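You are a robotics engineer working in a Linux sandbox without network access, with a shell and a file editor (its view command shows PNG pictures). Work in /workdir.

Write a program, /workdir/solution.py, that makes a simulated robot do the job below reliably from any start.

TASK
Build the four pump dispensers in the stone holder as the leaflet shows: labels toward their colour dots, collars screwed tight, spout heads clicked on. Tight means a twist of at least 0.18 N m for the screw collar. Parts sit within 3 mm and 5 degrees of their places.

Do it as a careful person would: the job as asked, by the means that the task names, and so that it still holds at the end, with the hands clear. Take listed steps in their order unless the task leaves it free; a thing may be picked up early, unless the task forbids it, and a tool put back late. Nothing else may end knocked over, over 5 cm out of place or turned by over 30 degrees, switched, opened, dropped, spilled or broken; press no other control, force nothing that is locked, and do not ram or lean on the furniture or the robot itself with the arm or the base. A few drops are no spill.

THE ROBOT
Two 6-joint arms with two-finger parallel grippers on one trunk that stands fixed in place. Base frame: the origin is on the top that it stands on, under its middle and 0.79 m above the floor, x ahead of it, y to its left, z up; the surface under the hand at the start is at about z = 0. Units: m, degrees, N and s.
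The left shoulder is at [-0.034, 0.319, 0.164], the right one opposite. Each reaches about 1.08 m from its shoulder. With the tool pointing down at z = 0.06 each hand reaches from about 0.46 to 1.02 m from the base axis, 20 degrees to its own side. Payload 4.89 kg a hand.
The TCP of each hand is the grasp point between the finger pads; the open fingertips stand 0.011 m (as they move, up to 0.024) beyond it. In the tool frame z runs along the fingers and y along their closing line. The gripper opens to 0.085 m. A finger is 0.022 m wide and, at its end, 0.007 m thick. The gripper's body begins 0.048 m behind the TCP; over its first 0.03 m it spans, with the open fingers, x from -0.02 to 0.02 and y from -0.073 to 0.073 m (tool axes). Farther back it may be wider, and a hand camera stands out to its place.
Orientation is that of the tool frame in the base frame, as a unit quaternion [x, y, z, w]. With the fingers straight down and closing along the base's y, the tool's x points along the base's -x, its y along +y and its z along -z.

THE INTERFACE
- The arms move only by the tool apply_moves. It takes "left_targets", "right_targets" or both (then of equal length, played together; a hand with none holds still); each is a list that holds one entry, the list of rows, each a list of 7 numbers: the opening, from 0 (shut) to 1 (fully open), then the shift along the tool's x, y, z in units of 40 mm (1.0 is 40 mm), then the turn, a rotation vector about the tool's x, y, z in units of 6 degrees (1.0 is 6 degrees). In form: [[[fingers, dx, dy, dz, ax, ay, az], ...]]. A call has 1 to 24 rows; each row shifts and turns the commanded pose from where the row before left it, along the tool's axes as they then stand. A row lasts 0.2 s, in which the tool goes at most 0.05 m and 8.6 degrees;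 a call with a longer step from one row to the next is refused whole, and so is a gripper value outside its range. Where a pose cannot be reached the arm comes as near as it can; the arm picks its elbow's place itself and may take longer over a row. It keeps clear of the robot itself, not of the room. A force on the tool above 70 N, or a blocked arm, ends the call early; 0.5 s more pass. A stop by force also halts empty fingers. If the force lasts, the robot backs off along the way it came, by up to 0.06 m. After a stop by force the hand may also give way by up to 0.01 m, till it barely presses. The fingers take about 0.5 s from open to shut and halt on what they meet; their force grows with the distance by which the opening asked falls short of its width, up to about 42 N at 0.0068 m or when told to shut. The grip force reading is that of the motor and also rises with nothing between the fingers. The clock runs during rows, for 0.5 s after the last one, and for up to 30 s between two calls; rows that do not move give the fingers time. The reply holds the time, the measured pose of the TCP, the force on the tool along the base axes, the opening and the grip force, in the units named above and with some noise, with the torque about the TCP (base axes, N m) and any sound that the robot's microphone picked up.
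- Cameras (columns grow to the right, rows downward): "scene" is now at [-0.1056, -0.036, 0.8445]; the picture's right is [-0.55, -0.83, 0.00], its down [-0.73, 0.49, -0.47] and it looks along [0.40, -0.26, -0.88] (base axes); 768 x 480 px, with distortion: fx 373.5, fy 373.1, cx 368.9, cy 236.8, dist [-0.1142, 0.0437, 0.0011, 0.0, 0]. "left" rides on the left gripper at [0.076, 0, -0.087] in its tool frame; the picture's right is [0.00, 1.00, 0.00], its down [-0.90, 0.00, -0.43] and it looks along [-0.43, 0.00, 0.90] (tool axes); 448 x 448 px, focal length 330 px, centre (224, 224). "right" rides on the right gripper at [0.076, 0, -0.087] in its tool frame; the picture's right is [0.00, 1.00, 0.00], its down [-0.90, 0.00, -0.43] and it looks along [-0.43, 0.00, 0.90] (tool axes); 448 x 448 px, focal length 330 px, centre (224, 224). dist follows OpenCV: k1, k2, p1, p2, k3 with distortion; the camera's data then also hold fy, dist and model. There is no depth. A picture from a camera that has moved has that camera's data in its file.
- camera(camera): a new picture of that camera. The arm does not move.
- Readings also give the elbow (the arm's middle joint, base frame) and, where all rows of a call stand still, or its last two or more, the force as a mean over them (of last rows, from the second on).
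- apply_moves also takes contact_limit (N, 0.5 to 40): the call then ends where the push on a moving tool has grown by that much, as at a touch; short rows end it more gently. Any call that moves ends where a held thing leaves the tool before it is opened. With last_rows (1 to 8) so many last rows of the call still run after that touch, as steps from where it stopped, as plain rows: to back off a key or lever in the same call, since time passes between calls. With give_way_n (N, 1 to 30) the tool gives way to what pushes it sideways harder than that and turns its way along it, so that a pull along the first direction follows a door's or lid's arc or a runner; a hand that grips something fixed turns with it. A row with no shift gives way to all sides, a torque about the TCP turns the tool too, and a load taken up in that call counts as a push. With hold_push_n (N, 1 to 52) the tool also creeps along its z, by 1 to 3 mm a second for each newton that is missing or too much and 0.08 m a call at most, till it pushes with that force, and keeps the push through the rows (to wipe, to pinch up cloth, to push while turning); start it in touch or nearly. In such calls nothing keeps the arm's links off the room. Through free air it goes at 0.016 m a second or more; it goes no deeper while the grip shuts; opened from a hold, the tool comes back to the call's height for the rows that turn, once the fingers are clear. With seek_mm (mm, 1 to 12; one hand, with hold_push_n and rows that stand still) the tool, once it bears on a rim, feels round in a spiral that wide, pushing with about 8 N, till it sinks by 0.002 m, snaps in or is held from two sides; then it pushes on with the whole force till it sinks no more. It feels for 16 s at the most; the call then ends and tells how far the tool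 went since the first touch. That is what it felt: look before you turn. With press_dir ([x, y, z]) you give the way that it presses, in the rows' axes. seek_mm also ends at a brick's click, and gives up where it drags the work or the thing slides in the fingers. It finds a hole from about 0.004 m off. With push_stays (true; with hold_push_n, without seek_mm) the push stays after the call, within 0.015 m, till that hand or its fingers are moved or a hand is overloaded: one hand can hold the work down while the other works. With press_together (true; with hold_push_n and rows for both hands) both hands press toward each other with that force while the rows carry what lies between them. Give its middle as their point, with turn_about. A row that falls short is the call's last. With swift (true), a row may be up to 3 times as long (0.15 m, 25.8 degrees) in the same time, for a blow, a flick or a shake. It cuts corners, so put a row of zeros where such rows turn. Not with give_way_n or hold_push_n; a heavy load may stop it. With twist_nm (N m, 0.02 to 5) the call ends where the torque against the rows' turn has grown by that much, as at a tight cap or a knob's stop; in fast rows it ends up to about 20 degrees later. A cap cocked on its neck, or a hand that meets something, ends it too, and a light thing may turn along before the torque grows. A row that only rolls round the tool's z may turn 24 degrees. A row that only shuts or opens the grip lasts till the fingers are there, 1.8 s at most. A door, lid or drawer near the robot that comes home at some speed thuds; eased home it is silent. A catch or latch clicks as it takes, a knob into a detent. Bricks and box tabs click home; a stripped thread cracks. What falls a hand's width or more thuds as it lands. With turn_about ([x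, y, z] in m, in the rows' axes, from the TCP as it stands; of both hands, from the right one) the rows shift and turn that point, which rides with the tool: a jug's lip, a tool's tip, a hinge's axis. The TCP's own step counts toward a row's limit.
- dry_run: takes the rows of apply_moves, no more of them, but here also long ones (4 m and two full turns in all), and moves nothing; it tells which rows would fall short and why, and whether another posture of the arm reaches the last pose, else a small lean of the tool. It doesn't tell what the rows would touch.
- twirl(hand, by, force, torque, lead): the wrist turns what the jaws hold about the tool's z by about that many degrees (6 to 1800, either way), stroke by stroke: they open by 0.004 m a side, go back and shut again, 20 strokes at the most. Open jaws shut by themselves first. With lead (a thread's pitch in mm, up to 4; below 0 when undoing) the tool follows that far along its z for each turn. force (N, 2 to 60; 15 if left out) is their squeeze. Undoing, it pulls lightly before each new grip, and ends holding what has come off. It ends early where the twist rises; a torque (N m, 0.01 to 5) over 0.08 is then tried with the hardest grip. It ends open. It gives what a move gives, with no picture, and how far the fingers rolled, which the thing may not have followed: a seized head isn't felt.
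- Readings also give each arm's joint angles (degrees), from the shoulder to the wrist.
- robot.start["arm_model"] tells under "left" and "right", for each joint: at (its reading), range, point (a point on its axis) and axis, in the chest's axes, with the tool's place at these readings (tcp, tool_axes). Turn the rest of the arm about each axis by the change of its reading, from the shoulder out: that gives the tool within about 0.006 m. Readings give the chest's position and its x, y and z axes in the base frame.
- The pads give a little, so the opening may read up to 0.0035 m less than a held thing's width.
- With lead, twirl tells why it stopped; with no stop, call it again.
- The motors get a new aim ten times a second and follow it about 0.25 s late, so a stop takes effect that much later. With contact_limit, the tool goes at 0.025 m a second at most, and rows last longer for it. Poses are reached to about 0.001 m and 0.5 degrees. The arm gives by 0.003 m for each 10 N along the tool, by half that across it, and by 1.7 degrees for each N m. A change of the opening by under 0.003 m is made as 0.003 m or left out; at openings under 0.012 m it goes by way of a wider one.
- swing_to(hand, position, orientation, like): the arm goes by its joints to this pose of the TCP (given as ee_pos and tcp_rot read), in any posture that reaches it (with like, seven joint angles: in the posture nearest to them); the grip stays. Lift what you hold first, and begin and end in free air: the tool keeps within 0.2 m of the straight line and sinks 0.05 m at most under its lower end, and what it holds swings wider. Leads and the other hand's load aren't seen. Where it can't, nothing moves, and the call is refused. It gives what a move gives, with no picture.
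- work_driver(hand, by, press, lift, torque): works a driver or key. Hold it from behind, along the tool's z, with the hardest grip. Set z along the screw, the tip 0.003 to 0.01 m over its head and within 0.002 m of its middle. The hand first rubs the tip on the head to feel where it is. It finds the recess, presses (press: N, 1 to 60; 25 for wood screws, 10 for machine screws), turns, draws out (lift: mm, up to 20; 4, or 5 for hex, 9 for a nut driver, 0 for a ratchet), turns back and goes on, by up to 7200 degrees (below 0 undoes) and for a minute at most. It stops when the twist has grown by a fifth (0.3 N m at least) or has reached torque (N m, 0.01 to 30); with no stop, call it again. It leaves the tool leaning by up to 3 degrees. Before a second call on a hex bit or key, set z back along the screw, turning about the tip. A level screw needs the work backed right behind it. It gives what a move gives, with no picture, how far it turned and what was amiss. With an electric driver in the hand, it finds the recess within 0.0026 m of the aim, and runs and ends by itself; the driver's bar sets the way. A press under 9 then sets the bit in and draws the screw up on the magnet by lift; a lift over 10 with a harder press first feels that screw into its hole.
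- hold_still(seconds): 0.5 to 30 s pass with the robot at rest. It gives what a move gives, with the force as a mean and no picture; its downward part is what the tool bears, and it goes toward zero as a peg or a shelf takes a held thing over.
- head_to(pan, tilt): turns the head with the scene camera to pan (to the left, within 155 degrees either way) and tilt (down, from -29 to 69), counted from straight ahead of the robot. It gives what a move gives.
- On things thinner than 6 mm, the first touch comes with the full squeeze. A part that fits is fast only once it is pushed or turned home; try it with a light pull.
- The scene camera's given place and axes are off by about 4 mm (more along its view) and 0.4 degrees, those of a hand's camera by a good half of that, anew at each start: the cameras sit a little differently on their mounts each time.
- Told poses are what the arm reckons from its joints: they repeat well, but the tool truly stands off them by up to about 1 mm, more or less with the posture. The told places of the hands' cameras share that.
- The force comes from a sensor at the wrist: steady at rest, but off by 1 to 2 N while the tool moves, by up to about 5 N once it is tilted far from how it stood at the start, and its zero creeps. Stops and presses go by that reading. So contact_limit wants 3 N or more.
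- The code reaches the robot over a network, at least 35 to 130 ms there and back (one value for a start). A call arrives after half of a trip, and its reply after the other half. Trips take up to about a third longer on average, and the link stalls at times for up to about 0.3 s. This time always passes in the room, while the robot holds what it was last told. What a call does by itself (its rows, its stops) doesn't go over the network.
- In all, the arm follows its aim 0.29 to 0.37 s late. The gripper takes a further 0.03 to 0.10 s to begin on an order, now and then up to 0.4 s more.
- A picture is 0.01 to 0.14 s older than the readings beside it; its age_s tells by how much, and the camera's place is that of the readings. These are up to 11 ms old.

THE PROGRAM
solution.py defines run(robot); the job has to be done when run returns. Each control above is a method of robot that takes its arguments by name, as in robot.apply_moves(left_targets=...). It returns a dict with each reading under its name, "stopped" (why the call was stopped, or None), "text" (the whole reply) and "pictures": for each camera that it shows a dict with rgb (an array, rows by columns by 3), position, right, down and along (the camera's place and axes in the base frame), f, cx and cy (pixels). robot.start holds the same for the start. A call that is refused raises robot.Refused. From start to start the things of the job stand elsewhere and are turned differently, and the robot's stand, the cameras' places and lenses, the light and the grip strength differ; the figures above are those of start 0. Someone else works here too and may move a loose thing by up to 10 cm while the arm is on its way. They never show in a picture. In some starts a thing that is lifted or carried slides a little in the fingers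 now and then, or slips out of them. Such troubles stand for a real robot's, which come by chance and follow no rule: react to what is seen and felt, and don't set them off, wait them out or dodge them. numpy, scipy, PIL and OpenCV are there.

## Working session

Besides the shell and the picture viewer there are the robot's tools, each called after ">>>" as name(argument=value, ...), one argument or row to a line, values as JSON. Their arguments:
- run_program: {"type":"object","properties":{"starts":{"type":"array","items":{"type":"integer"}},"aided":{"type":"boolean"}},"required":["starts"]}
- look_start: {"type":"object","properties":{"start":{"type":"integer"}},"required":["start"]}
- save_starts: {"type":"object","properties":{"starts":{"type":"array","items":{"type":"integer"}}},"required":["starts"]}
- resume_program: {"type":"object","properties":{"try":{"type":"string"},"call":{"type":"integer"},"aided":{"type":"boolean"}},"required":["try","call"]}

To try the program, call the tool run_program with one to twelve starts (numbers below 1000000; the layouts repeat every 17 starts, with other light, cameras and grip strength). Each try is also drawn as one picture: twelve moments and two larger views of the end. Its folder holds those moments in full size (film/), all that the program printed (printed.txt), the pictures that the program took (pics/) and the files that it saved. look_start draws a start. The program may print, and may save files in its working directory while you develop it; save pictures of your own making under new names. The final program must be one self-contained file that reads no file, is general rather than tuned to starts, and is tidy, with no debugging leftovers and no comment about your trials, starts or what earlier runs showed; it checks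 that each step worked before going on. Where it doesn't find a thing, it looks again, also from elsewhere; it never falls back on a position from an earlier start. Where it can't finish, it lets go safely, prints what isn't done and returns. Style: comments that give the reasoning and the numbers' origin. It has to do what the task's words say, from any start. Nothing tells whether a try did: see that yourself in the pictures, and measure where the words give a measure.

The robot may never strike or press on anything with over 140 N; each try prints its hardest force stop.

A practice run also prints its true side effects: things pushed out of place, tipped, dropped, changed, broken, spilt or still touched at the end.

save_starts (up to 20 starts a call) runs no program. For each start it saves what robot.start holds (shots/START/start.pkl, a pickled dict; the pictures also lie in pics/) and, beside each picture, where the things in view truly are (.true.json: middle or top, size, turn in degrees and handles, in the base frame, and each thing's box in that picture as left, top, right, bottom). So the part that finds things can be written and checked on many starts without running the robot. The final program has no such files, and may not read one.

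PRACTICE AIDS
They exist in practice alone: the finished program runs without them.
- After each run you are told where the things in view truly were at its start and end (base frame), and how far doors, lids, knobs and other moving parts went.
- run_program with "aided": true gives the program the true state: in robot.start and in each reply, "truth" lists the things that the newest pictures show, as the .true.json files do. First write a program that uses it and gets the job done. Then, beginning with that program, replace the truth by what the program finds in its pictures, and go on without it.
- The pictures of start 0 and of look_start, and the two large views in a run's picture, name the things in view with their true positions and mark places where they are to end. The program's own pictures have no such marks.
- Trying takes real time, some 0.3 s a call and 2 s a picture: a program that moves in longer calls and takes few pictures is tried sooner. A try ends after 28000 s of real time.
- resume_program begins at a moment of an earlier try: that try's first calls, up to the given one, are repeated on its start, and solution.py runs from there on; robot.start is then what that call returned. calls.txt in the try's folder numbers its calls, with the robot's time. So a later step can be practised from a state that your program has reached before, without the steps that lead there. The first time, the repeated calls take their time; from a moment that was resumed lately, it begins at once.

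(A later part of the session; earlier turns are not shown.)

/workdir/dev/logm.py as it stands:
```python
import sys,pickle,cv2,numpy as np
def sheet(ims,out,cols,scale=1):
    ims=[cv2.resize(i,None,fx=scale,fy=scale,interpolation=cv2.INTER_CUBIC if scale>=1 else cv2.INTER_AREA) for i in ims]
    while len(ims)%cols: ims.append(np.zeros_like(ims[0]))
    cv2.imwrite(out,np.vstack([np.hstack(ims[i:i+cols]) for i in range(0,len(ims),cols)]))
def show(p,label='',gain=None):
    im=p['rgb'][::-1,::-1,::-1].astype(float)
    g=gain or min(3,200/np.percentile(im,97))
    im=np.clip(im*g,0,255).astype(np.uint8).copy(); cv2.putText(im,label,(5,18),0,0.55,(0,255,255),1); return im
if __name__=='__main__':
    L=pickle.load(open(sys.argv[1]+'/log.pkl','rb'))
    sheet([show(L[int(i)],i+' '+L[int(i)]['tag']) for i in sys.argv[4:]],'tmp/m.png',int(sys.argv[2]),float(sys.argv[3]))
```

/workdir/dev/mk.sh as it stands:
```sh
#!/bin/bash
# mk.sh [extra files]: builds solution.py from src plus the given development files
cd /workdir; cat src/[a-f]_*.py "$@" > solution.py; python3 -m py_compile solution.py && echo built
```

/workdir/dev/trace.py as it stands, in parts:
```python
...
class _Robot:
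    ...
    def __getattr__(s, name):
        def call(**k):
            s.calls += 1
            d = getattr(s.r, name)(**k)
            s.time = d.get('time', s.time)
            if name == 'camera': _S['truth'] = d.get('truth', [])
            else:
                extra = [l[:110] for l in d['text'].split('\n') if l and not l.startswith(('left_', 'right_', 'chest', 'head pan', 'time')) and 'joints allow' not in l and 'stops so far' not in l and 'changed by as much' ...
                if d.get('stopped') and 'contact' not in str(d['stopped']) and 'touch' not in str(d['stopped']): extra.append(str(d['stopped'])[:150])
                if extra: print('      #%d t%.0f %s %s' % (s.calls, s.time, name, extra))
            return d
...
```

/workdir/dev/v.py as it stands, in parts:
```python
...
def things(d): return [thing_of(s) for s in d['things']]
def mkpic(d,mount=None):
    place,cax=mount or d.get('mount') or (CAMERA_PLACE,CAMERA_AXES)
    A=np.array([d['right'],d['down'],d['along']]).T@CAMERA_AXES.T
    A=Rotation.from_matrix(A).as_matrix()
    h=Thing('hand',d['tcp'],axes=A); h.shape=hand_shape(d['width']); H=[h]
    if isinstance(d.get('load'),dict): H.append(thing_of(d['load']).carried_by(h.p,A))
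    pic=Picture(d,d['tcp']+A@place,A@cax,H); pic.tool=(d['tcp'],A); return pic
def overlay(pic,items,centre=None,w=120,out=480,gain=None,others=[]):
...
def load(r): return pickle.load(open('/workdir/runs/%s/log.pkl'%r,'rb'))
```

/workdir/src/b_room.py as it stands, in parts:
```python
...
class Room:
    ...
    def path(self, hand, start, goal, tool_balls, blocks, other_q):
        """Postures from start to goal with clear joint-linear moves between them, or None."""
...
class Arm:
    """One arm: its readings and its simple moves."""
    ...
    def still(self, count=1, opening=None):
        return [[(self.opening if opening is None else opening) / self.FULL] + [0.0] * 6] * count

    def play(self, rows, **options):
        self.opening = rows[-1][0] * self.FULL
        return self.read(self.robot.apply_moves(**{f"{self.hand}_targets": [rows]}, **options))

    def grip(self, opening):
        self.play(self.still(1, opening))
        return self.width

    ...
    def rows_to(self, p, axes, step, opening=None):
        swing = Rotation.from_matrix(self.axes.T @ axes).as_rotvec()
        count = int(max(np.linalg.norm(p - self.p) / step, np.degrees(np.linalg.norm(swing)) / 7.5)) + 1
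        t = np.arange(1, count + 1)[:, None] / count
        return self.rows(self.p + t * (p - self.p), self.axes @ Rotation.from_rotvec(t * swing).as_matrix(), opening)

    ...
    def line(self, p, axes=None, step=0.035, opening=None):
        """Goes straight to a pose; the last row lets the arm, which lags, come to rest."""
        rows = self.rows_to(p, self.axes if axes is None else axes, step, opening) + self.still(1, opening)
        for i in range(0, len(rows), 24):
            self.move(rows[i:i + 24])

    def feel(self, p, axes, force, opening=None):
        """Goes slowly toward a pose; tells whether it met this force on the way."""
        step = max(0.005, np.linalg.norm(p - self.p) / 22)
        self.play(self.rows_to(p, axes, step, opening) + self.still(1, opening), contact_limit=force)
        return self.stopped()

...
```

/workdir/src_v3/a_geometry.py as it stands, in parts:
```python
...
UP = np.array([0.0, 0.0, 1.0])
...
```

```bash
cd /workdir; sed -i "s/'contact' not in str(d\['stopped'\]) and 'touch' not in str(d\['stopped'\])/'changed by as much' not in str(d['stopped'])/" dev/trace.py; cat > dev/show.sh <<'E'
#!/bin/bash
# show.sh run : the notable lines
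grep -v "changed by as much\|^    feel.*False" /workdir/runs/$1/printed.txt | cut -c1-${2:-170}
E
chmod +x dev/show.sh; dev/show.sh 021_start13 | grep -n "" | sed -n '28,400p' | grep -v "measure.*sc 0.[789].*ERR \[ *-\?[01]\.. *-\?[01]\.. *-\?0\.. *\]\( -\?[0-2]\)\?$" | grep -v "in_hand.*sc 0.[789].*ERR \[ *-\?[01]\.. *-\?[01]\.. *-\?0\.. *\]\( -\?[0-2]\)\?\( truetilt 1\)\?$"
```

```text
28:    measure pic[5, 6] holder moved [-0.2 -0.5  0. ] -0 sc 0.65 ERR [0.5 0.1 0. ] 180
29:    dots holder [ 304.5 -185.9    0. ] y-153  ERR [0.5 0.1 0. ] -0 [[168, 110, 23], [134, 95, 110], [124, 89, 66], [44, 134, 134]]
30:    measure pic[7] bottle moved [ 0.  -0.8 -0.4] 0 sc 0.81 ERR [ 0.4 -0.3 -0.5] 180
31:    read bottle [420.4  28.7   6. ] y-90 True [168 108  17]
32:PICK #19 t65 left bottle [420.4  28.7   6. ] y-90 heading 180 lean 0 cost 9 -> 0 bottle [ 395.6 -140.    10. ] y-153 cpu 46 real 101
38:    feel #36 t101 True off [ 0.3 -0.6  7.1] f [0.6 0.3 1.5] w 44.1
40:PICK #39 t104 left bottle [343.3 107.5   5.9] y-90 heading 90 lean 0 cost 16 -> 1 bottle [ 334.9 -170.8   10. ] y-153 cpu 52 real 153
45:    measure pic[16] holder moved [-0.  -0.4  0. ] 0 sc 0.60 ERR [ 0.4 -0.4  0. ] -0
46:    feel #56 t139 True off [-0.2 -0.2  7.1] f [0.1 0.  1.4] w 44.1
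48:PICK #59 t142 left bottle [420.6 107.9   4.9] y-91 heading 89 lean 0 cost 3 -> 2 bottle [ 274.1 -201.7   10. ] y-153 cpu 58 real 210
54:    feel #76 t177 True off [-1.3 -0.1 24.7] f [-0.1  0.1  1.5] w 44.1
55:Once more: a bottle does not go in.
56:    in_hand pic22 moved [-0.3 -0.1 -0.1] turn [ 0.1 -0.1 -0.1] sc 0.69 ERR [-0.6 -0.2 -0.1] -2 truetilt 1
58:    feel #83 t192 True off [-0.5  0.3 25.7] f [-0.7 -0.6  0.9] w 44.1
59:Once more: a bottle does not go in.
60:    in_hand pic23 moved [-0.2 -0.1 -0.1] turn [-0.  -0.  -0.1] sc 0.67 ERR [-1.6 -0.  -0.2] -1 truetilt 1
61:    measure pic[23] holder moved [0.  0.2 0. ] 0 sc 0.66 ERR [ 0.5 -0.3  0. ] -0
62:    feel #90 t206 True off [-0.7 -0.5 25.1] f [-0.4 -0.4  2.2] w 44.1
63:Once more: a bottle does not go in.
64:    in_hand pic24 moved [0.  0.1 0. ] turn [0.  0.1 0.1] sc 0.70 ERR [-1.1 -0.  -0.2] -2 truetilt 2
66:    feel #97 t221 True off [-0.8 -0.6 25. ] f [-0.5  0.4  1.7] w 44.1
67:Trouble: a bottle does not go in.
68:  TIDY #97 t221 [ 273.6 -202.3   98.5]
69:    feel #101 t232 True off [-0.1  0.6 24. ] f [ 0.5 -0.1  1.7] w 44.1
71:PICK #105 t238 left bottle [420.  107.4  12. ] y-91 heading 89 lean 0 cost 3 -> 2 bottle [ 274.  -201.7   10. ] y-153 cpu 72 real 363
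77:    feel #122 t286 True off [-0.7 -0.6 24.3] f [-1.1  0.5 -0.4] w 44.1
78:Once more: a bottle does not go in.
79:    in_hand pic30 moved [ 0.  -0.3  0. ] turn [-0.1 -0.1 -1.3] sc 0.68 ERR [-0.5 -0.8 -0.9] 1 truetilt 1
81:    feel #129 t311 True off [-1.1 -0.8 24.2] f [-0.9  0.   0. ] w 44.1
82:Once more: a bottle does not go in.
83:    in_hand pic31 moved [-0.3 -0.1 -0.1] turn [-0.  -0.1 -0.5] sc 0.67 ERR [-1.  -0.6 -0.5] 1 truetilt 2
84:    measure pic[31] holder moved [0.1 0.2 0. ] 0 sc 0.66 ERR [ 0.6 -0.4  0. ] -0
85:    feel #136 t328 True off [-1.2 -0.6 24.8] f [-1.1 -1.1  2.4] w 44.1
86:Once more: a bottle does not go in.
87:    in_hand pic32 moved [ 0.8 -0.   0. ] turn [-0.2  0.5 -0.2] sc 0.68 ERR [-0.3  0.  -0.1] 2 truetilt 1
89:    feel #143 t344 True off [-0.9 -0.  24.6] f [-0.7 -2.2 -0.2] w 44.1
90:Trouble: a bottle does not go in.
91:  TIDY #143 t344 [ 274.9 -200.9   98. ]
92:    feel #147 t356 True off [ 1.5  0.9 17.8] f [ 0.4 -0.1  1.5] w 44.1
94:PICK #151 t362 left bottle [422.6 110.7   5.9] y-90 heading 90 lean 0 cost 5 -> 2 bottle [ 274.  -201.7   10. ] y-153 cpu 110 real 624
100:    feel #168 t406 True off [-1.2 -0.1 24.4] f [-2.9 -1.1 -0.1] w 44.1
101:Once more: a bottle does not go in.
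104:    feel #175 t426 True off [-0.3 -0.5 25.4] f [-0.3  0.1  2. ] w 44.1
105:Once more: a bottle does not go in.
106:    in_hand pic39 moved [-0.1  0.2 -0.1] turn [0.1 0.1 0.8] sc 0.70 ERR [-0.9  0.4 -0.4] -3 truetilt 1
107:    measure pic[39] holder moved [ 0.  -0.1  0. ] 0 sc 0.67 ERR [ 0.5 -0.4  0. ] -0
108:    feel #182 t447 True off [-0.8 -0.7 25.5] f [0.2 0.1 1.7] w 44.1
109:Once more: a bottle does not go in.
112:    feel #189 t469 True off [-1.  -0.2 25.2] f [0.1 0.1 2.1] w 44.1
113:Trouble: a bottle does not go in.
114:  TIDY #189 t469 [ 274.2 -201.6   99. ]
115:    feel #193 t480 True off [ 1.2  0.5 21.6] f [ 0.7 -0.1  1.3] w 44.1
117:PICK #197 t486 left bottle [423.8 113.1   9.7] y-92 heading 88 lean 0 cost 7 -> 2 bottle [ 274.2 -201.7   10. ] y-153 cpu 150 real 881
121:    in_hand pic45 moved [-0.5  0.2 -0.1] turn [ 0.2 -0.2  0.7] sc 0.68 ERR [-0.2 -0.3 -0.1] -1 truetilt 1
123:    feel #214 t528 True off [-0.9 -0.3 24.5] f [-1.8 -0.8 -0.2] w 44.1
124:Once more: a bottle does not go in.
125:    in_hand pic46 moved [0.5 0.1 0.1] turn [-0.1  0.3  0.4] sc 0.68 ERR [-0.2  0.2  0.1] -1 truetilt 1
127:    feel #221 t546 True off [-0.4 -0.4  7.1] f [-0.2  0.6  1.3] w 44.1
129:PICK #224 t549 left bottle [343.3  29.5   6. ] y-91 heading 89 lean 0 cost 3 -> 3 bottle [ 213.4 -232.2   10. ] y-153 cpu 169 real 1003
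132:    in_hand pic50 moved [ 0.7 -0.5  0.1] turn [-0.2 -0.3 -1.2] sc 0.68 ERR [ 0.5 -0.1 -0.4] 1
135:    feel #241 t592 True off [-0.5 -1.  25. ] f [0.3 0.2 1.8] w 44.1
136:Once more: a bottle does not go in.
139:    feel #248 t607 True off [-0.4 -0.5  7.2] f [-0.7 -0.8  1.5] w 44.1
141:PICK #251 t610 right pump [ 338.  -442.3    9.5] y0 heading 150 lean 0 cost 0 -> 0 pump [ 395.5 -140.6   33. ] y57 cpu 188 real 1088
147:    feel #270 t663 True off [ 0.6 -0.3  7.1] f [-0.4  0.5  1.2] w 13.1
149:PICK #273 t666 right pump [ 404.  -442.3    9.5] y0 heading 150 lean 0 cost 0 -> 1 pump [ 334.8 -171.2   33. ] y47 cpu 206 real 1161
152:    in_hand pic61 moved [ 0.  -1.2 -0.1] turn [ 0.6 -0.3 -0. ] sc 0.69 ERR [ 0.8  0.2 -0.1]
155:    feel #290 t716 True off [ 0.6 -0.5  7.1] f [-0.3  0.3  1.2] w 13.1
157:PICK #293 t718 right pump [ 272.1 -442.4    9.4] y0 heading 150 lean 15 cost 12 -> 2 pump [ 274.  -201.8   33. ] y47 cpu 225 real 1223
160:    in_hand pic66 moved [0.8 0.7 0. ] turn [-0.7 -0.2 -0.2] sc 0.58 ERR [ 0.1 -0.2  0. ] truetilt 1
161:    in_hand pic67 moved [ 0.5  0.3 -0.6] turn [-0.1 -0.3 -0. ] sc 0.59 ERR [-0.   0.6 -0.1]
163:    feel #310 t758 True off [-0.   0.3  6.3] f [-0.5  1.1  2.4] w 13.1
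165:PICK #313 t761 right pump [ 206.2 -442.3    9.9] y0 heading 190 lean 25 cost 21 -> 3 pump [ 213.3 -232.4   33. ] y7 cpu 234 real 1263
169:    in_hand pic72 moved [ 0.  -0.  -0.2] turn [0.  0.1 0. ] sc 0.67 ERR [-0.  -0.1 -0.3] truetilt 1
171:    feel #329 t794 True off [ 0.2 -0.7  6.7] f [0.2 1.5 1.9] w 12.7
173:PICK #332 t796 right collar [ 383.4 -523.4    3.5] y0 heading 140 lean 0 cost 0 -> 0 collar [ 395.5 -140.6   91. ] y67 cpu 243 real 1298
174:    measure pic[74] collar moved [ 0.1 -0.9  2.5] 0 sc 0.80 ERR [-1.5  1.7  5.5]
179:    feel #348 t831 True off [-0.   0.4 16.1] f [0.2 0.3 1.3] w 29.6
181:PICK #351 t833 right collar [ 340.5 -372.5    6.2] y0 heading 140 lean 0 cost 1 -> 1 collar [ 334.8 -171.2   91. ] y57 cpu 251 real 1336
187:    feel #368 t866 True off [-0.3 -0.  16.2] f [-0.3 -0.1  0.4] w 29.6
189:PICK #371 t869 right collar [ 272.6 -384.7    5.9] y0 heading 230 lean 15 cost 13 -> 2 collar [ 274.  -201.8   91. ] y-33 cpu 257 real 1370
190:    measure pic[84] collar moved [-0.4 -0.9  0.1] 0 sc 0.62 ERR [ 0.2 -0.6 -0.5]
195:    feel #387 t898 True off [ 0.2 -0.  15.4] f [0.2 0.5 1.7] w 30.0
197:PICK #390 t901 right collar [ 188.5 -395.6    6.2] y0 heading 230 lean 35 cost 40 -> 3 collar [ 213.3 -232.4   91. ] y-33 cpu 264 real 1402
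198:    measure pic[89] collar moved [-0.2 -1.  -0.2] 0 sc 0.67 ERR [ 0.3 -0.6 -0.5]
199:    measure pic[89, 90] collar moved [-0.2  0.5 10.2] 0 sc 0.90 ERR [ 0.2 -0.1  9.7]
200:Trouble: the fingers did not close on a collar.
201:  TIDY #400 t923 [ 194.9 -387.2   48.8]
202:  search collar pic[91] 3s 
203:      collar [ 187.1 -398.5    5.2] y0 sc 0.78
204:PICK #405 t937 left collar [ 187.1 -398.5    5.2] y0 heading 230 lean 35 cost 47 -> 3 collar [ 213.3 -232.4   91. ] y-113 cpu 273 real 1434
210:    feel #422 t970 True off [-0.1 -0.2 15.5] f [-0.9 -1.3  1.7] w 30.4
211:    measure pic[96] collar moved [ 0.8 -0.5  0. ] 0 sc 0.68 ERR [ 0.6 -0.1 -0. ]
212:TIGHTEN #425 t973 0
213:    screw ('left', np.float64(130.0), 8)
215:      #430 t1046 twirl ['fingers rolled: 1050.0', 'strokes: 7']
216:      #431 t1068 twirl ['fingers rolled: 40.0', 'strokes: 2', 'stopped: the twist at the wrist rose to the torque asked for', 'the twist at the wrist rose to the torque a
217:    feel #434 t1073 True off [ 0.1 -0.   5.9] f [-0.1  0.5  1.9] w 21.3
218:    gauge rise -0.1
219:TIGHTEN #436 t1075 1
220:    screw ('left', np.float64(120.0), 1)
222:      #440 t1146 twirl ['fingers rolled: 1040.0', 'strokes: 7']
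223:      #441 t1181 twirl ['fingers rolled: 209.0', 'strokes: 4', 'stopped: the twist at the wrist rose to the torque asked for', 'the twist at the wrist rose to the torque 
224:    feel #444 t1184 True off [ 0.3 -0.8  6. ] f [ 0.2 -0.4  1.7] w 20.7
225:    gauge rise -0.0
226:TIGHTEN #446 t1187 2
227:    screw ('left', np.float64(110.0), 1)
229:      #450 t1256 twirl ['fingers rolled: 1040.0', 'strokes: 7']
230:      #451 t1292 twirl ['fingers rolled: 207.0', 'strokes: 4', 'stopped: the twist at the wrist rose to the torque asked for', 'the twist at the wrist rose to the torque 
231:    feel #454 t1296 True off [ 0.3 -0.2  5.9] f [-0.1  0.2  2. ] w 20.7
232:    gauge rise -0.1
233:TIGHTEN #456 t1298 3
234:    screw ('left', np.float64(100.0), 1)
236:      #461 t1369 twirl ['fingers rolled: 1040.0', 'strokes: 7']
237:      #462 t1391 twirl ['fingers rolled: 46.0', 'strokes: 2', 'stopped: the twist at the wrist rose to the torque asked for', 'the twist at the wrist rose to the torque a
238:    feel #465 t1396 True off [0.7 0.  5.9] f [-0.1  0.3  1.9] w 21.3
239:    gauge rise -0.1
240:PICK #467 t1398 left head [201.3  44.3   6.3] y-66 heading 204 lean 0 cost 2 -> 0 head [ 395.5 -140.6  122.5] y-153 cpu 287 real 1931
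246:    feel #483 t1437 True off [-0.   0.1 15.9] f [ 0.   0.8 -0.1] w 19.9
247:    feel #484 t1439 True off [ 0.2 -0.9  7.8] f [0.1 0.4 1.8] w 19.9
248:    measure pic[105] head moved [ 0.  -0.5  0. ] 1 sc 0.82 ERR [ 0.2  0.1 -0.5] 0 truetilt 1
249:PICK #487 t1441 left head [201.7 166.8   0.8] y138 heading 408 lean 0 cost 2 -> 1 head [ 334.8 -171.2  122.5] y-153 cpu 301 real 1979
252:    feel #494 t1459 True off [ 0.5 -0.4  4.9] f [0.3 0.4 2.1] w 36.5
256:    feel #504 t1476 True off [ 0.4  0.3 15.5] f [0.2 0.5 0.1] w 19.9
257:      #505 t1478 apply_moves ['heard: snap']
258:    measure pic[110] head moved [-0.1  0.2  0. ] 0 sc 0.88 ERR [-0.7  0.5 -0.5] 1 truetilt 1
259:PICK #508 t1481 left head [239.3 104.5   5.9] y-4 heading 266 lean 0 cost 3 -> 2 head [ 274.  -201.8  122.5] y-153 cpu 311 real 2022
265:    feel #524 t1522 True off [-0.2  0.6 15.6] f [-0.5  0.2 -0.1] w 19.9
266:    feel #525 t1524 True off [ 0.2 -0.6  7.7] f [0.1 0.2 2.8] w 19.9
267:    measure pic[115] head moved [-0.3  0.4  0. ] 0 sc 0.77 ERR [ 0.1  0.1 -0.5] 0 truetilt 1
268:PICK #528 t1526 left head [258.4  30.4   5.7] y8 heading 278 lean 0 cost 4 -> 3 head [ 213.3 -232.4  122.5] y-153 cpu 326 real 2075
271:    in_hand pic118 moved [ 0.   0.2 -0.1] turn [-0.1  0.8  0.2] sc 0.80 ERR [ 0.1  0.3 -1. ] 0 truetilt 1
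272:    in_hand pic119 moved [ 0.1 -0.2  0.2] turn [-0.1 -0.4 -1.8] sc 0.55 ERR [-1.9 -1.  -0.9] 14 truetilt 2
274:    feel #545 t1574 True off [ 0.4 -0.4 15.2] f [-0.4  0.8  0.2] w 19.6
275:    feel #546 t1576 True off [-0.1 -0.4  7.7] f [-0.5  0.6  1.5] w 19.6
276:    measure pic[120] head moved [ 0.2 -0.2  0. ] 1 sc 0.56 ERR [-2.7 -0.8  0.5] 15 truetilt 1
277:All four dispensers are built.
278:END #552 t1586 cpu 344 real 2139
```

```bash
cd /workdir; export OMP_NUM_THREADS=1 OPENBLAS_NUM_THREADS=1; cat > tmp/a.py <<'E'
import sys; sys.path.insert(0,'/workdir/dev')
from v import *
L=load('021_start13')
ims=[]
for i in (118,119,21):
    p=mkpic(L[i]); ims.append(overlay(p,[(p.hand[1],(0,0,255))],p.hand[1].middle,w=150 if i!=21 else 300))
for i in (89,90):
    p=mkpic(L[i]); T=[t for t in things(L[i]) if t.kind=='collar' and t.pocket is None]; ims.append(overlay(p,[(T[0],(0,0,255))],T[0].middle,w=130))
ims.append(overlay(mkpic(L[120]),[]))
sheet(ims,'tmp/m.png',3)
for i in (118,119,120): print([t for t in L[i]['truth'] if 'head' in t['name']])
E
python3 tmp/a.py; sed -n 535,547p runs/021_start13/calls.txt
```

```text
[{'name': 'spout head', 'centre': [0.269, -0.192, 0.133], 'size': [0.02, 0.04, 0.02], 'yaw': -153.0, 'tilt': 1, 'foot_top_z': [0.122, 0.143]}, {'name': 'spout head', 'centre': [0.259, 0.02, 0.017], 'size': [0.02, 0.04, 0.02], 'yaw': 7.0, 'tilt': 1, 'foot_top_z': [0.006, 0.027]}, {'name': 'spout head', 'centre': [0.33, -0.163, 0.133], 'size': [0.02, 0.04, 0.02], 'yaw': -154.0, 'tilt': 1, 'foot_top_z': [0.122, 0.143]}, {'name': 'spout head', 'centre': [0.39, -0.133, 0.133], 'size': [0.02, 0.04, 0.02], 'yaw': -153.0, 'tilt': 1, 'foot_top_z': [0.122, 0.143]}]
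[{'name': 'spout head', 'centre': [0.269, -0.192, 0.133], 'size': [0.02, 0.04, 0.02], 'yaw': -153.0, 'tilt': 1, 'foot_top_z': [0.122, 0.143]}, {'name': 'spout head', 'centre': [0.227, -0.254, 0.171], 'size': [0.02, 0.04, 0.02], 'yaw': -165.0, 'tilt': 2, 'foot_top_z': [0.16, 0.182]}, {'name': 'spout head', 'centre': [0.33, -0.163, 0.133], 'size': [0.02, 0.04, 0.02], 'yaw': -154.0, 'tilt': 1, 'foot_top_z': [0.122, 0.143]}, {'name': 'spout head', 'centre': [0.39, -0.133, 0.133], 'size': [0.02, 0.04, 0.02], 'yaw': -153.0, 'tilt': 1, 'foot_top_z': [0.122, 0.143]}]
[{'name': 'spout head', 'centre': [0.269, -0.192, 0.133], 'size': [0.02, 0.04, 0.02], 'yaw': -153.0, 'tilt': 1, 'foot_top_z': [0.122, 0.143]}, {'name': 'spout head', 'centre': [0.21, -0.223, 0.132], 'size': [0.02, 0.04, 0.02], 'yaw': -167.0, 'tilt': 1, 'foot_top_z': [0.122, 0.143]}, {'name': 'spout head', 'centre': [0.33, -0.163, 0.133], 'size': [0.02, 0.04, 0.02], 'yaw': -154.0, 'tilt': 1, 'foot_top_z': [0.122, 0.143]}, {'name': 'spout head', 'centre': [0.39, -0.133, 0.133], 'size': [0.02, 0.04, 0.02], 'yaw': -153.0, 'tilt': 1, 'foot_top_z': [0.122, 0.143]}]
535 1552.8 s apply_moves
536 1554.7 s apply_moves
537 1555.7 s apply_moves
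538 1555.8 s camera
539 1558.2 s apply_moves
540 1563.7 s apply_moves
541 1563.8 s camera
542 1570.0 s apply_moves
543 1571.7 s apply_moves
544 1572.8 s apply_moves
545 1574.1 s apply_moves
546 1575.8 s apply_moves
547 1576.9 s apply_moves
```

View /workdir/tmp/m.png

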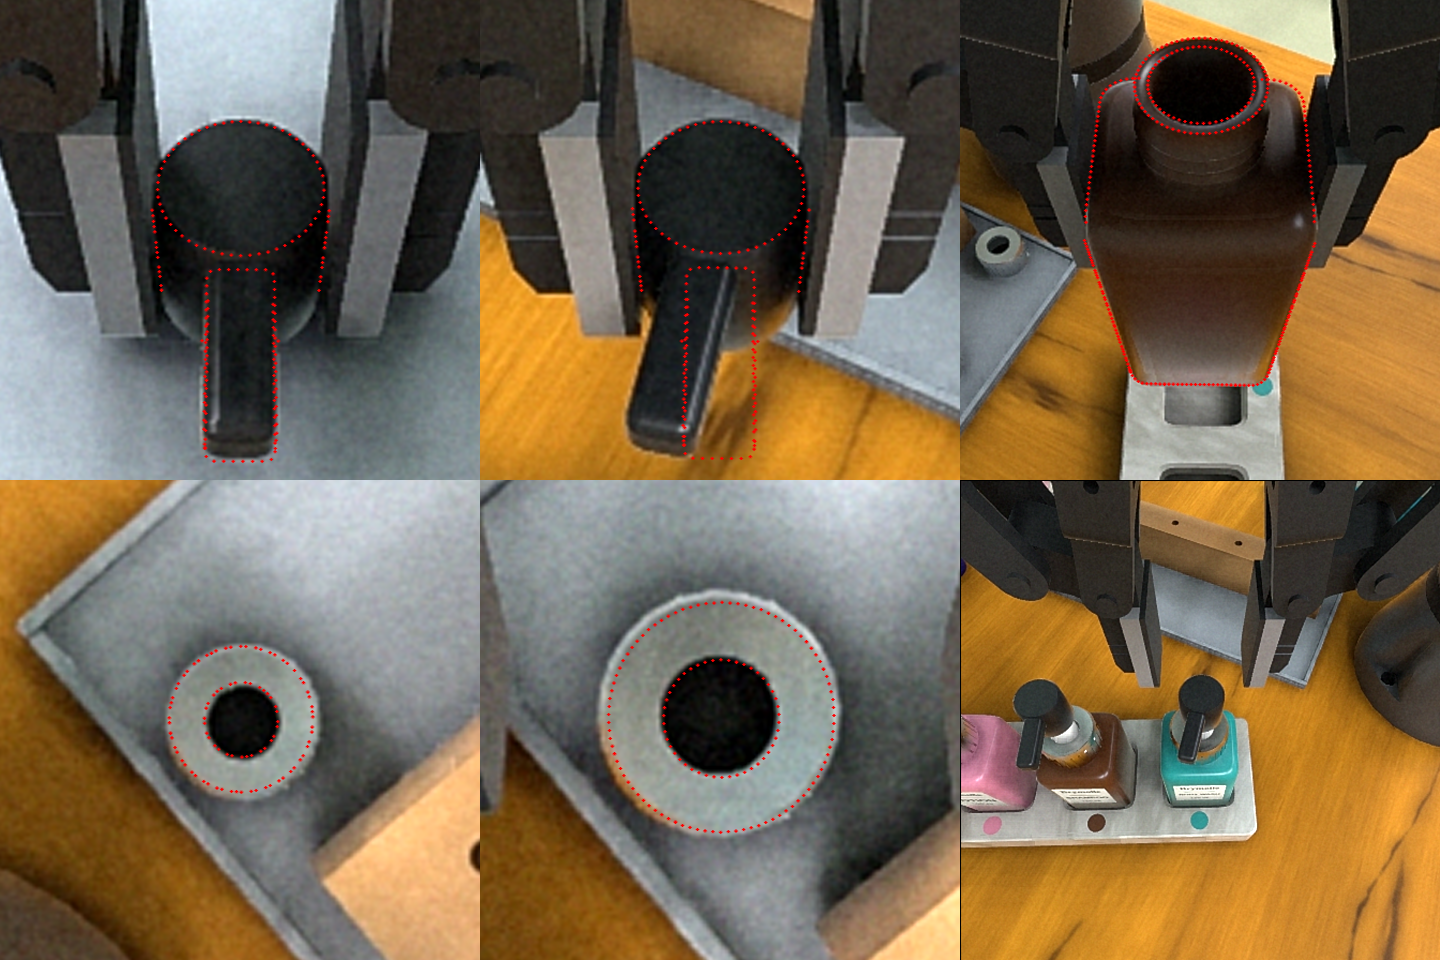

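```bash
cd /workdir; cat > dev/x2.py <<'E'

def run(robot):
    a = Arm(robot, 'left'); a.opening = 0
    np.set_printoptions(precision=1, suppress=True)
    def show(tag):
        print(tag, 't', a.reply['time'], a.p * 1e3, 'f', a.force, 'm', a.torque, 'w', a.width, [l for l in a.reply['text'].split('\n') if not l.startswith(('left_', 'right_', 'chest', 'head pan', 'time'))])
    show('start'); p0, ax = a.p.copy(), a.axes.copy()
    def again():
        a.line(p0 + 0.012 * UP, ax); a.line(p0 + 0.008 * UP, ax); a.feel(p0 - 0.025 * UP, ax, 8); show('  feel')
    def truth():
        d = robot.camera(camera='left'); print('    ', [(t['name'], t['centre'], t['yaw'], t['tilt']) for t in d['truth'] if t['name'] == 'stone holder' or (t['name'] == 'square bottle' and np.hypot(t['centre'][0] - a.p[0], t['centre'][1] - a.p[1]) < 0.02)])
    truth()
    a.play(a.still(2), hold_push_n=10, seek_mm=3); show('seek'); truth()
    again()
    a.play(a.rows_to(p0 - 0.025 * UP, ax, 0.003), give_way_n=1, contact_limit=15); show('give'); truth()
    again()
    a.feel(p0 - 0.025 * UP, ax, 20); show('push20'); truth()
    again()
    a.grip(0.048); show('loosen'); truth()
E
dev/mk.sh dev/x2.py
```

```text
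built
```

>>> resume_program(
  try="021_start13",
  call=76,
  aided=true,
)

```text
start 13: the program ran to its end; ended at 198 s after 18 calls; force stops 0; side effects: none; picture: runs/022_start13/film.png
truly, at the start (base frame, m): stone holder middle [0.304, -0.186, 0.016], turned -153.0 degrees; square bottle middle [0.42, 0.029, 0.053], turned -90.0 degrees; square bottle middle [0.343, 0.107, 0.053], turned -90.0 degrees; square bottle middle [0.42, 0.107, 0.053], turned -90.0 degrees; square bottle middle [0.343, 0.029, 0.053], turned -90.0 degrees; dip tube pump middle [0.338, -0.443, 0.06], turned -90.0 degrees; dip tube pump middle [0.404, -0.443, 0.06], turned -90.0 degrees; spout head middle [0.238, 0.094, 0.016], turned -3.0 degrees; spout head middle [0.259, 0.02, 0.016], turned 8.0 degrees; screw collar middle [0.385, -0.526, 0.009], turned -27.0 degrees; spout head middle [0.209, 0.174, 0.01], turned 137.0 degrees; screw collar middle [0.34, -0.373, 0.015], turned -81.0 degrees; spout head middle [0.192, 0.04, 0.016], turned -66.0 degrees; flip lid middle [0.535, 0.052, 0.179], turned to -0.0 degrees (shut 0.0, open 150.0); bottle cap middle [0.561, -0.074, 0.15], turned -87.0 degrees; bottle cap middle [0.559, -0.193, 0.185], turned -88.0 degrees
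truly, at the end (base frame, m): stone holder middle [0.304, -0.186, 0.016], turned -153.0 degrees; square bottle middle [0.335, -0.171, 0.057], turned -154.0 degrees; square bottle middle [0.274, -0.202, 0.057], turned -151.0 degrees; square bottle middle [0.343, 0.029, 0.053], turned -90.0 degrees; dip tube pump middle [0.206, -0.443, 0.06], turned -90.0 degrees; dip tube pump middle [0.272, -0.443, 0.06], turned -90.0 degrees; dip tube pump middle [0.338, -0.443, 0.06], turned -90.0 degrees; dip tube pump middle [0.404, -0.443, 0.06], turned -90.0 degrees; screw collar middle [0.188, -0.396, 0.015], turned -36.0 degrees; spout head middle [0.238, 0.094, 0.016], turned -3.0 degrees; screw collar middle [0.272, -0.385, 0.015], turned -90.0 degrees; spout head middle [0.259, 0.02, 0.016], turned 8.0 degrees; screw collar middle [0.385, -0.526, 0.009], turned -27.0 degrees; spout head middle [0.209, 0.174, 0.01], turned 137.0 degrees; screw collar middle [0.34, -0.373, 0.015], turned -81.0 degrees; spout head middle [0.192, 0.04, 0.016], turned -66.0 degrees
truly, parts that move: flip lid turns from 0 (shut) to 150 (open) degrees: -0 at the start, -0 to -0 on the way, -0 at the end
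 line, as far along as the tool got"]
     [('stone holder', [0.304, -0.186, 0.016], -153.0, 0), ('square bottle', [0.274, -0.202, 0.075], -151.0, 2)]
seek t 180.7 [ 273.3 -201.7   80.2] f [0.1 0.3 1. ] m [-0.   0.1 -0. ] w 0.0441 ["left joints allow a turn about the tool's z of: [80.0, -260.0]", 'the left tool went since the first touch: [0.0004, 0.0, -0.0179]', 'stopped in row 2 (left hand): it sank and bears again, or is held from two sides; the commanded pose is now the measured one']
     [('stone holder', [0.304, -0.186, 0.016], -153.0, 0), ('square bottle', [0.274, -0.202, 0.057], -152.0, 0)]
  feel t 184.4 [ 272.1 -201.8   97.6] f [ 0.2  0.4 -0.3] m [-0.  0. -0.] w 0.0441 ["left joints allow a turn about the tool's z of: [80.0, -260.0]", "stopped in row 4 (left hand): the force on the tool changed by as much as was asked; the commanded pose now lies on the row's line, as far along as the tool got"]
give t 187.0 [ 273.  -201.7   80.3] f [0.2 0.1 1.4] m [-0.   0.1  0. ] w 0.0441 ["left joints allow a turn about the tool's z of: [80.0, -260.0]", "stopped in row 9 (left hand): the force on the tool changed by as much as was asked; the commanded pose now lies on the row's line, as far along as the tool got"]
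     [('stone holder', [0.304, -0.186, 0.016], -153.0, 0), ('square bottle', [0.274, -0.202, 0.057], -152.0, 1)]
  feel t 191.2 [ 272.2 -202.5   80.5] f [-1.   0.7  1.2] m [ 0.1  0.1 -0. ] w 0.0441 ["left joints allow a turn about the tool's z of: [80.0, -260.0]", "stopped in row 7 (left hand): the force on the tool changed by as much as was asked; the commanded pose now lies on the row's line, as far along as the tool got"]
push20 t 192.5 [ 273.4 -201.9   80.1] f [-2.7  3.6 16.5] m [ 0.3  0.3 -0. ] w 0.0441 ["left joints allow a turn about the tool's z of: [80.0, -260.0]"]
     [('stone holder', [0.304, -0.186, 0.016], -153.0, 0), ('square bottle', [0.274, -0.202, 0.056], -152.0, 0)]
  feel t 196.8 [ 272.8 -201.6   80.2] f [ 0.1 -0.1  1.1] m [0.  0.1 0. ] w 0.0441 ["left joints allow a turn about the tool's z of: [80.0, -260.0]", "stopped in row 8 (left hand): the force on the tool changed by as much as was asked; the commanded pose now lies on the row's line, as far along as the tool got"]
loosen t 197.9 [ 272.8 -201.6   80.2] f [-0.2  0.1  0.1] m [-0. -0.  0.] w 0.0481 ["left joints allow a turn about the tool's z of: [80.0, -260.0]"]
     [('stone holder', [0.304, -0.186, 0.016], -153.0, 0), ('square bottle', [0.274, -0.202, 0.057], -151.0, 0)]
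```

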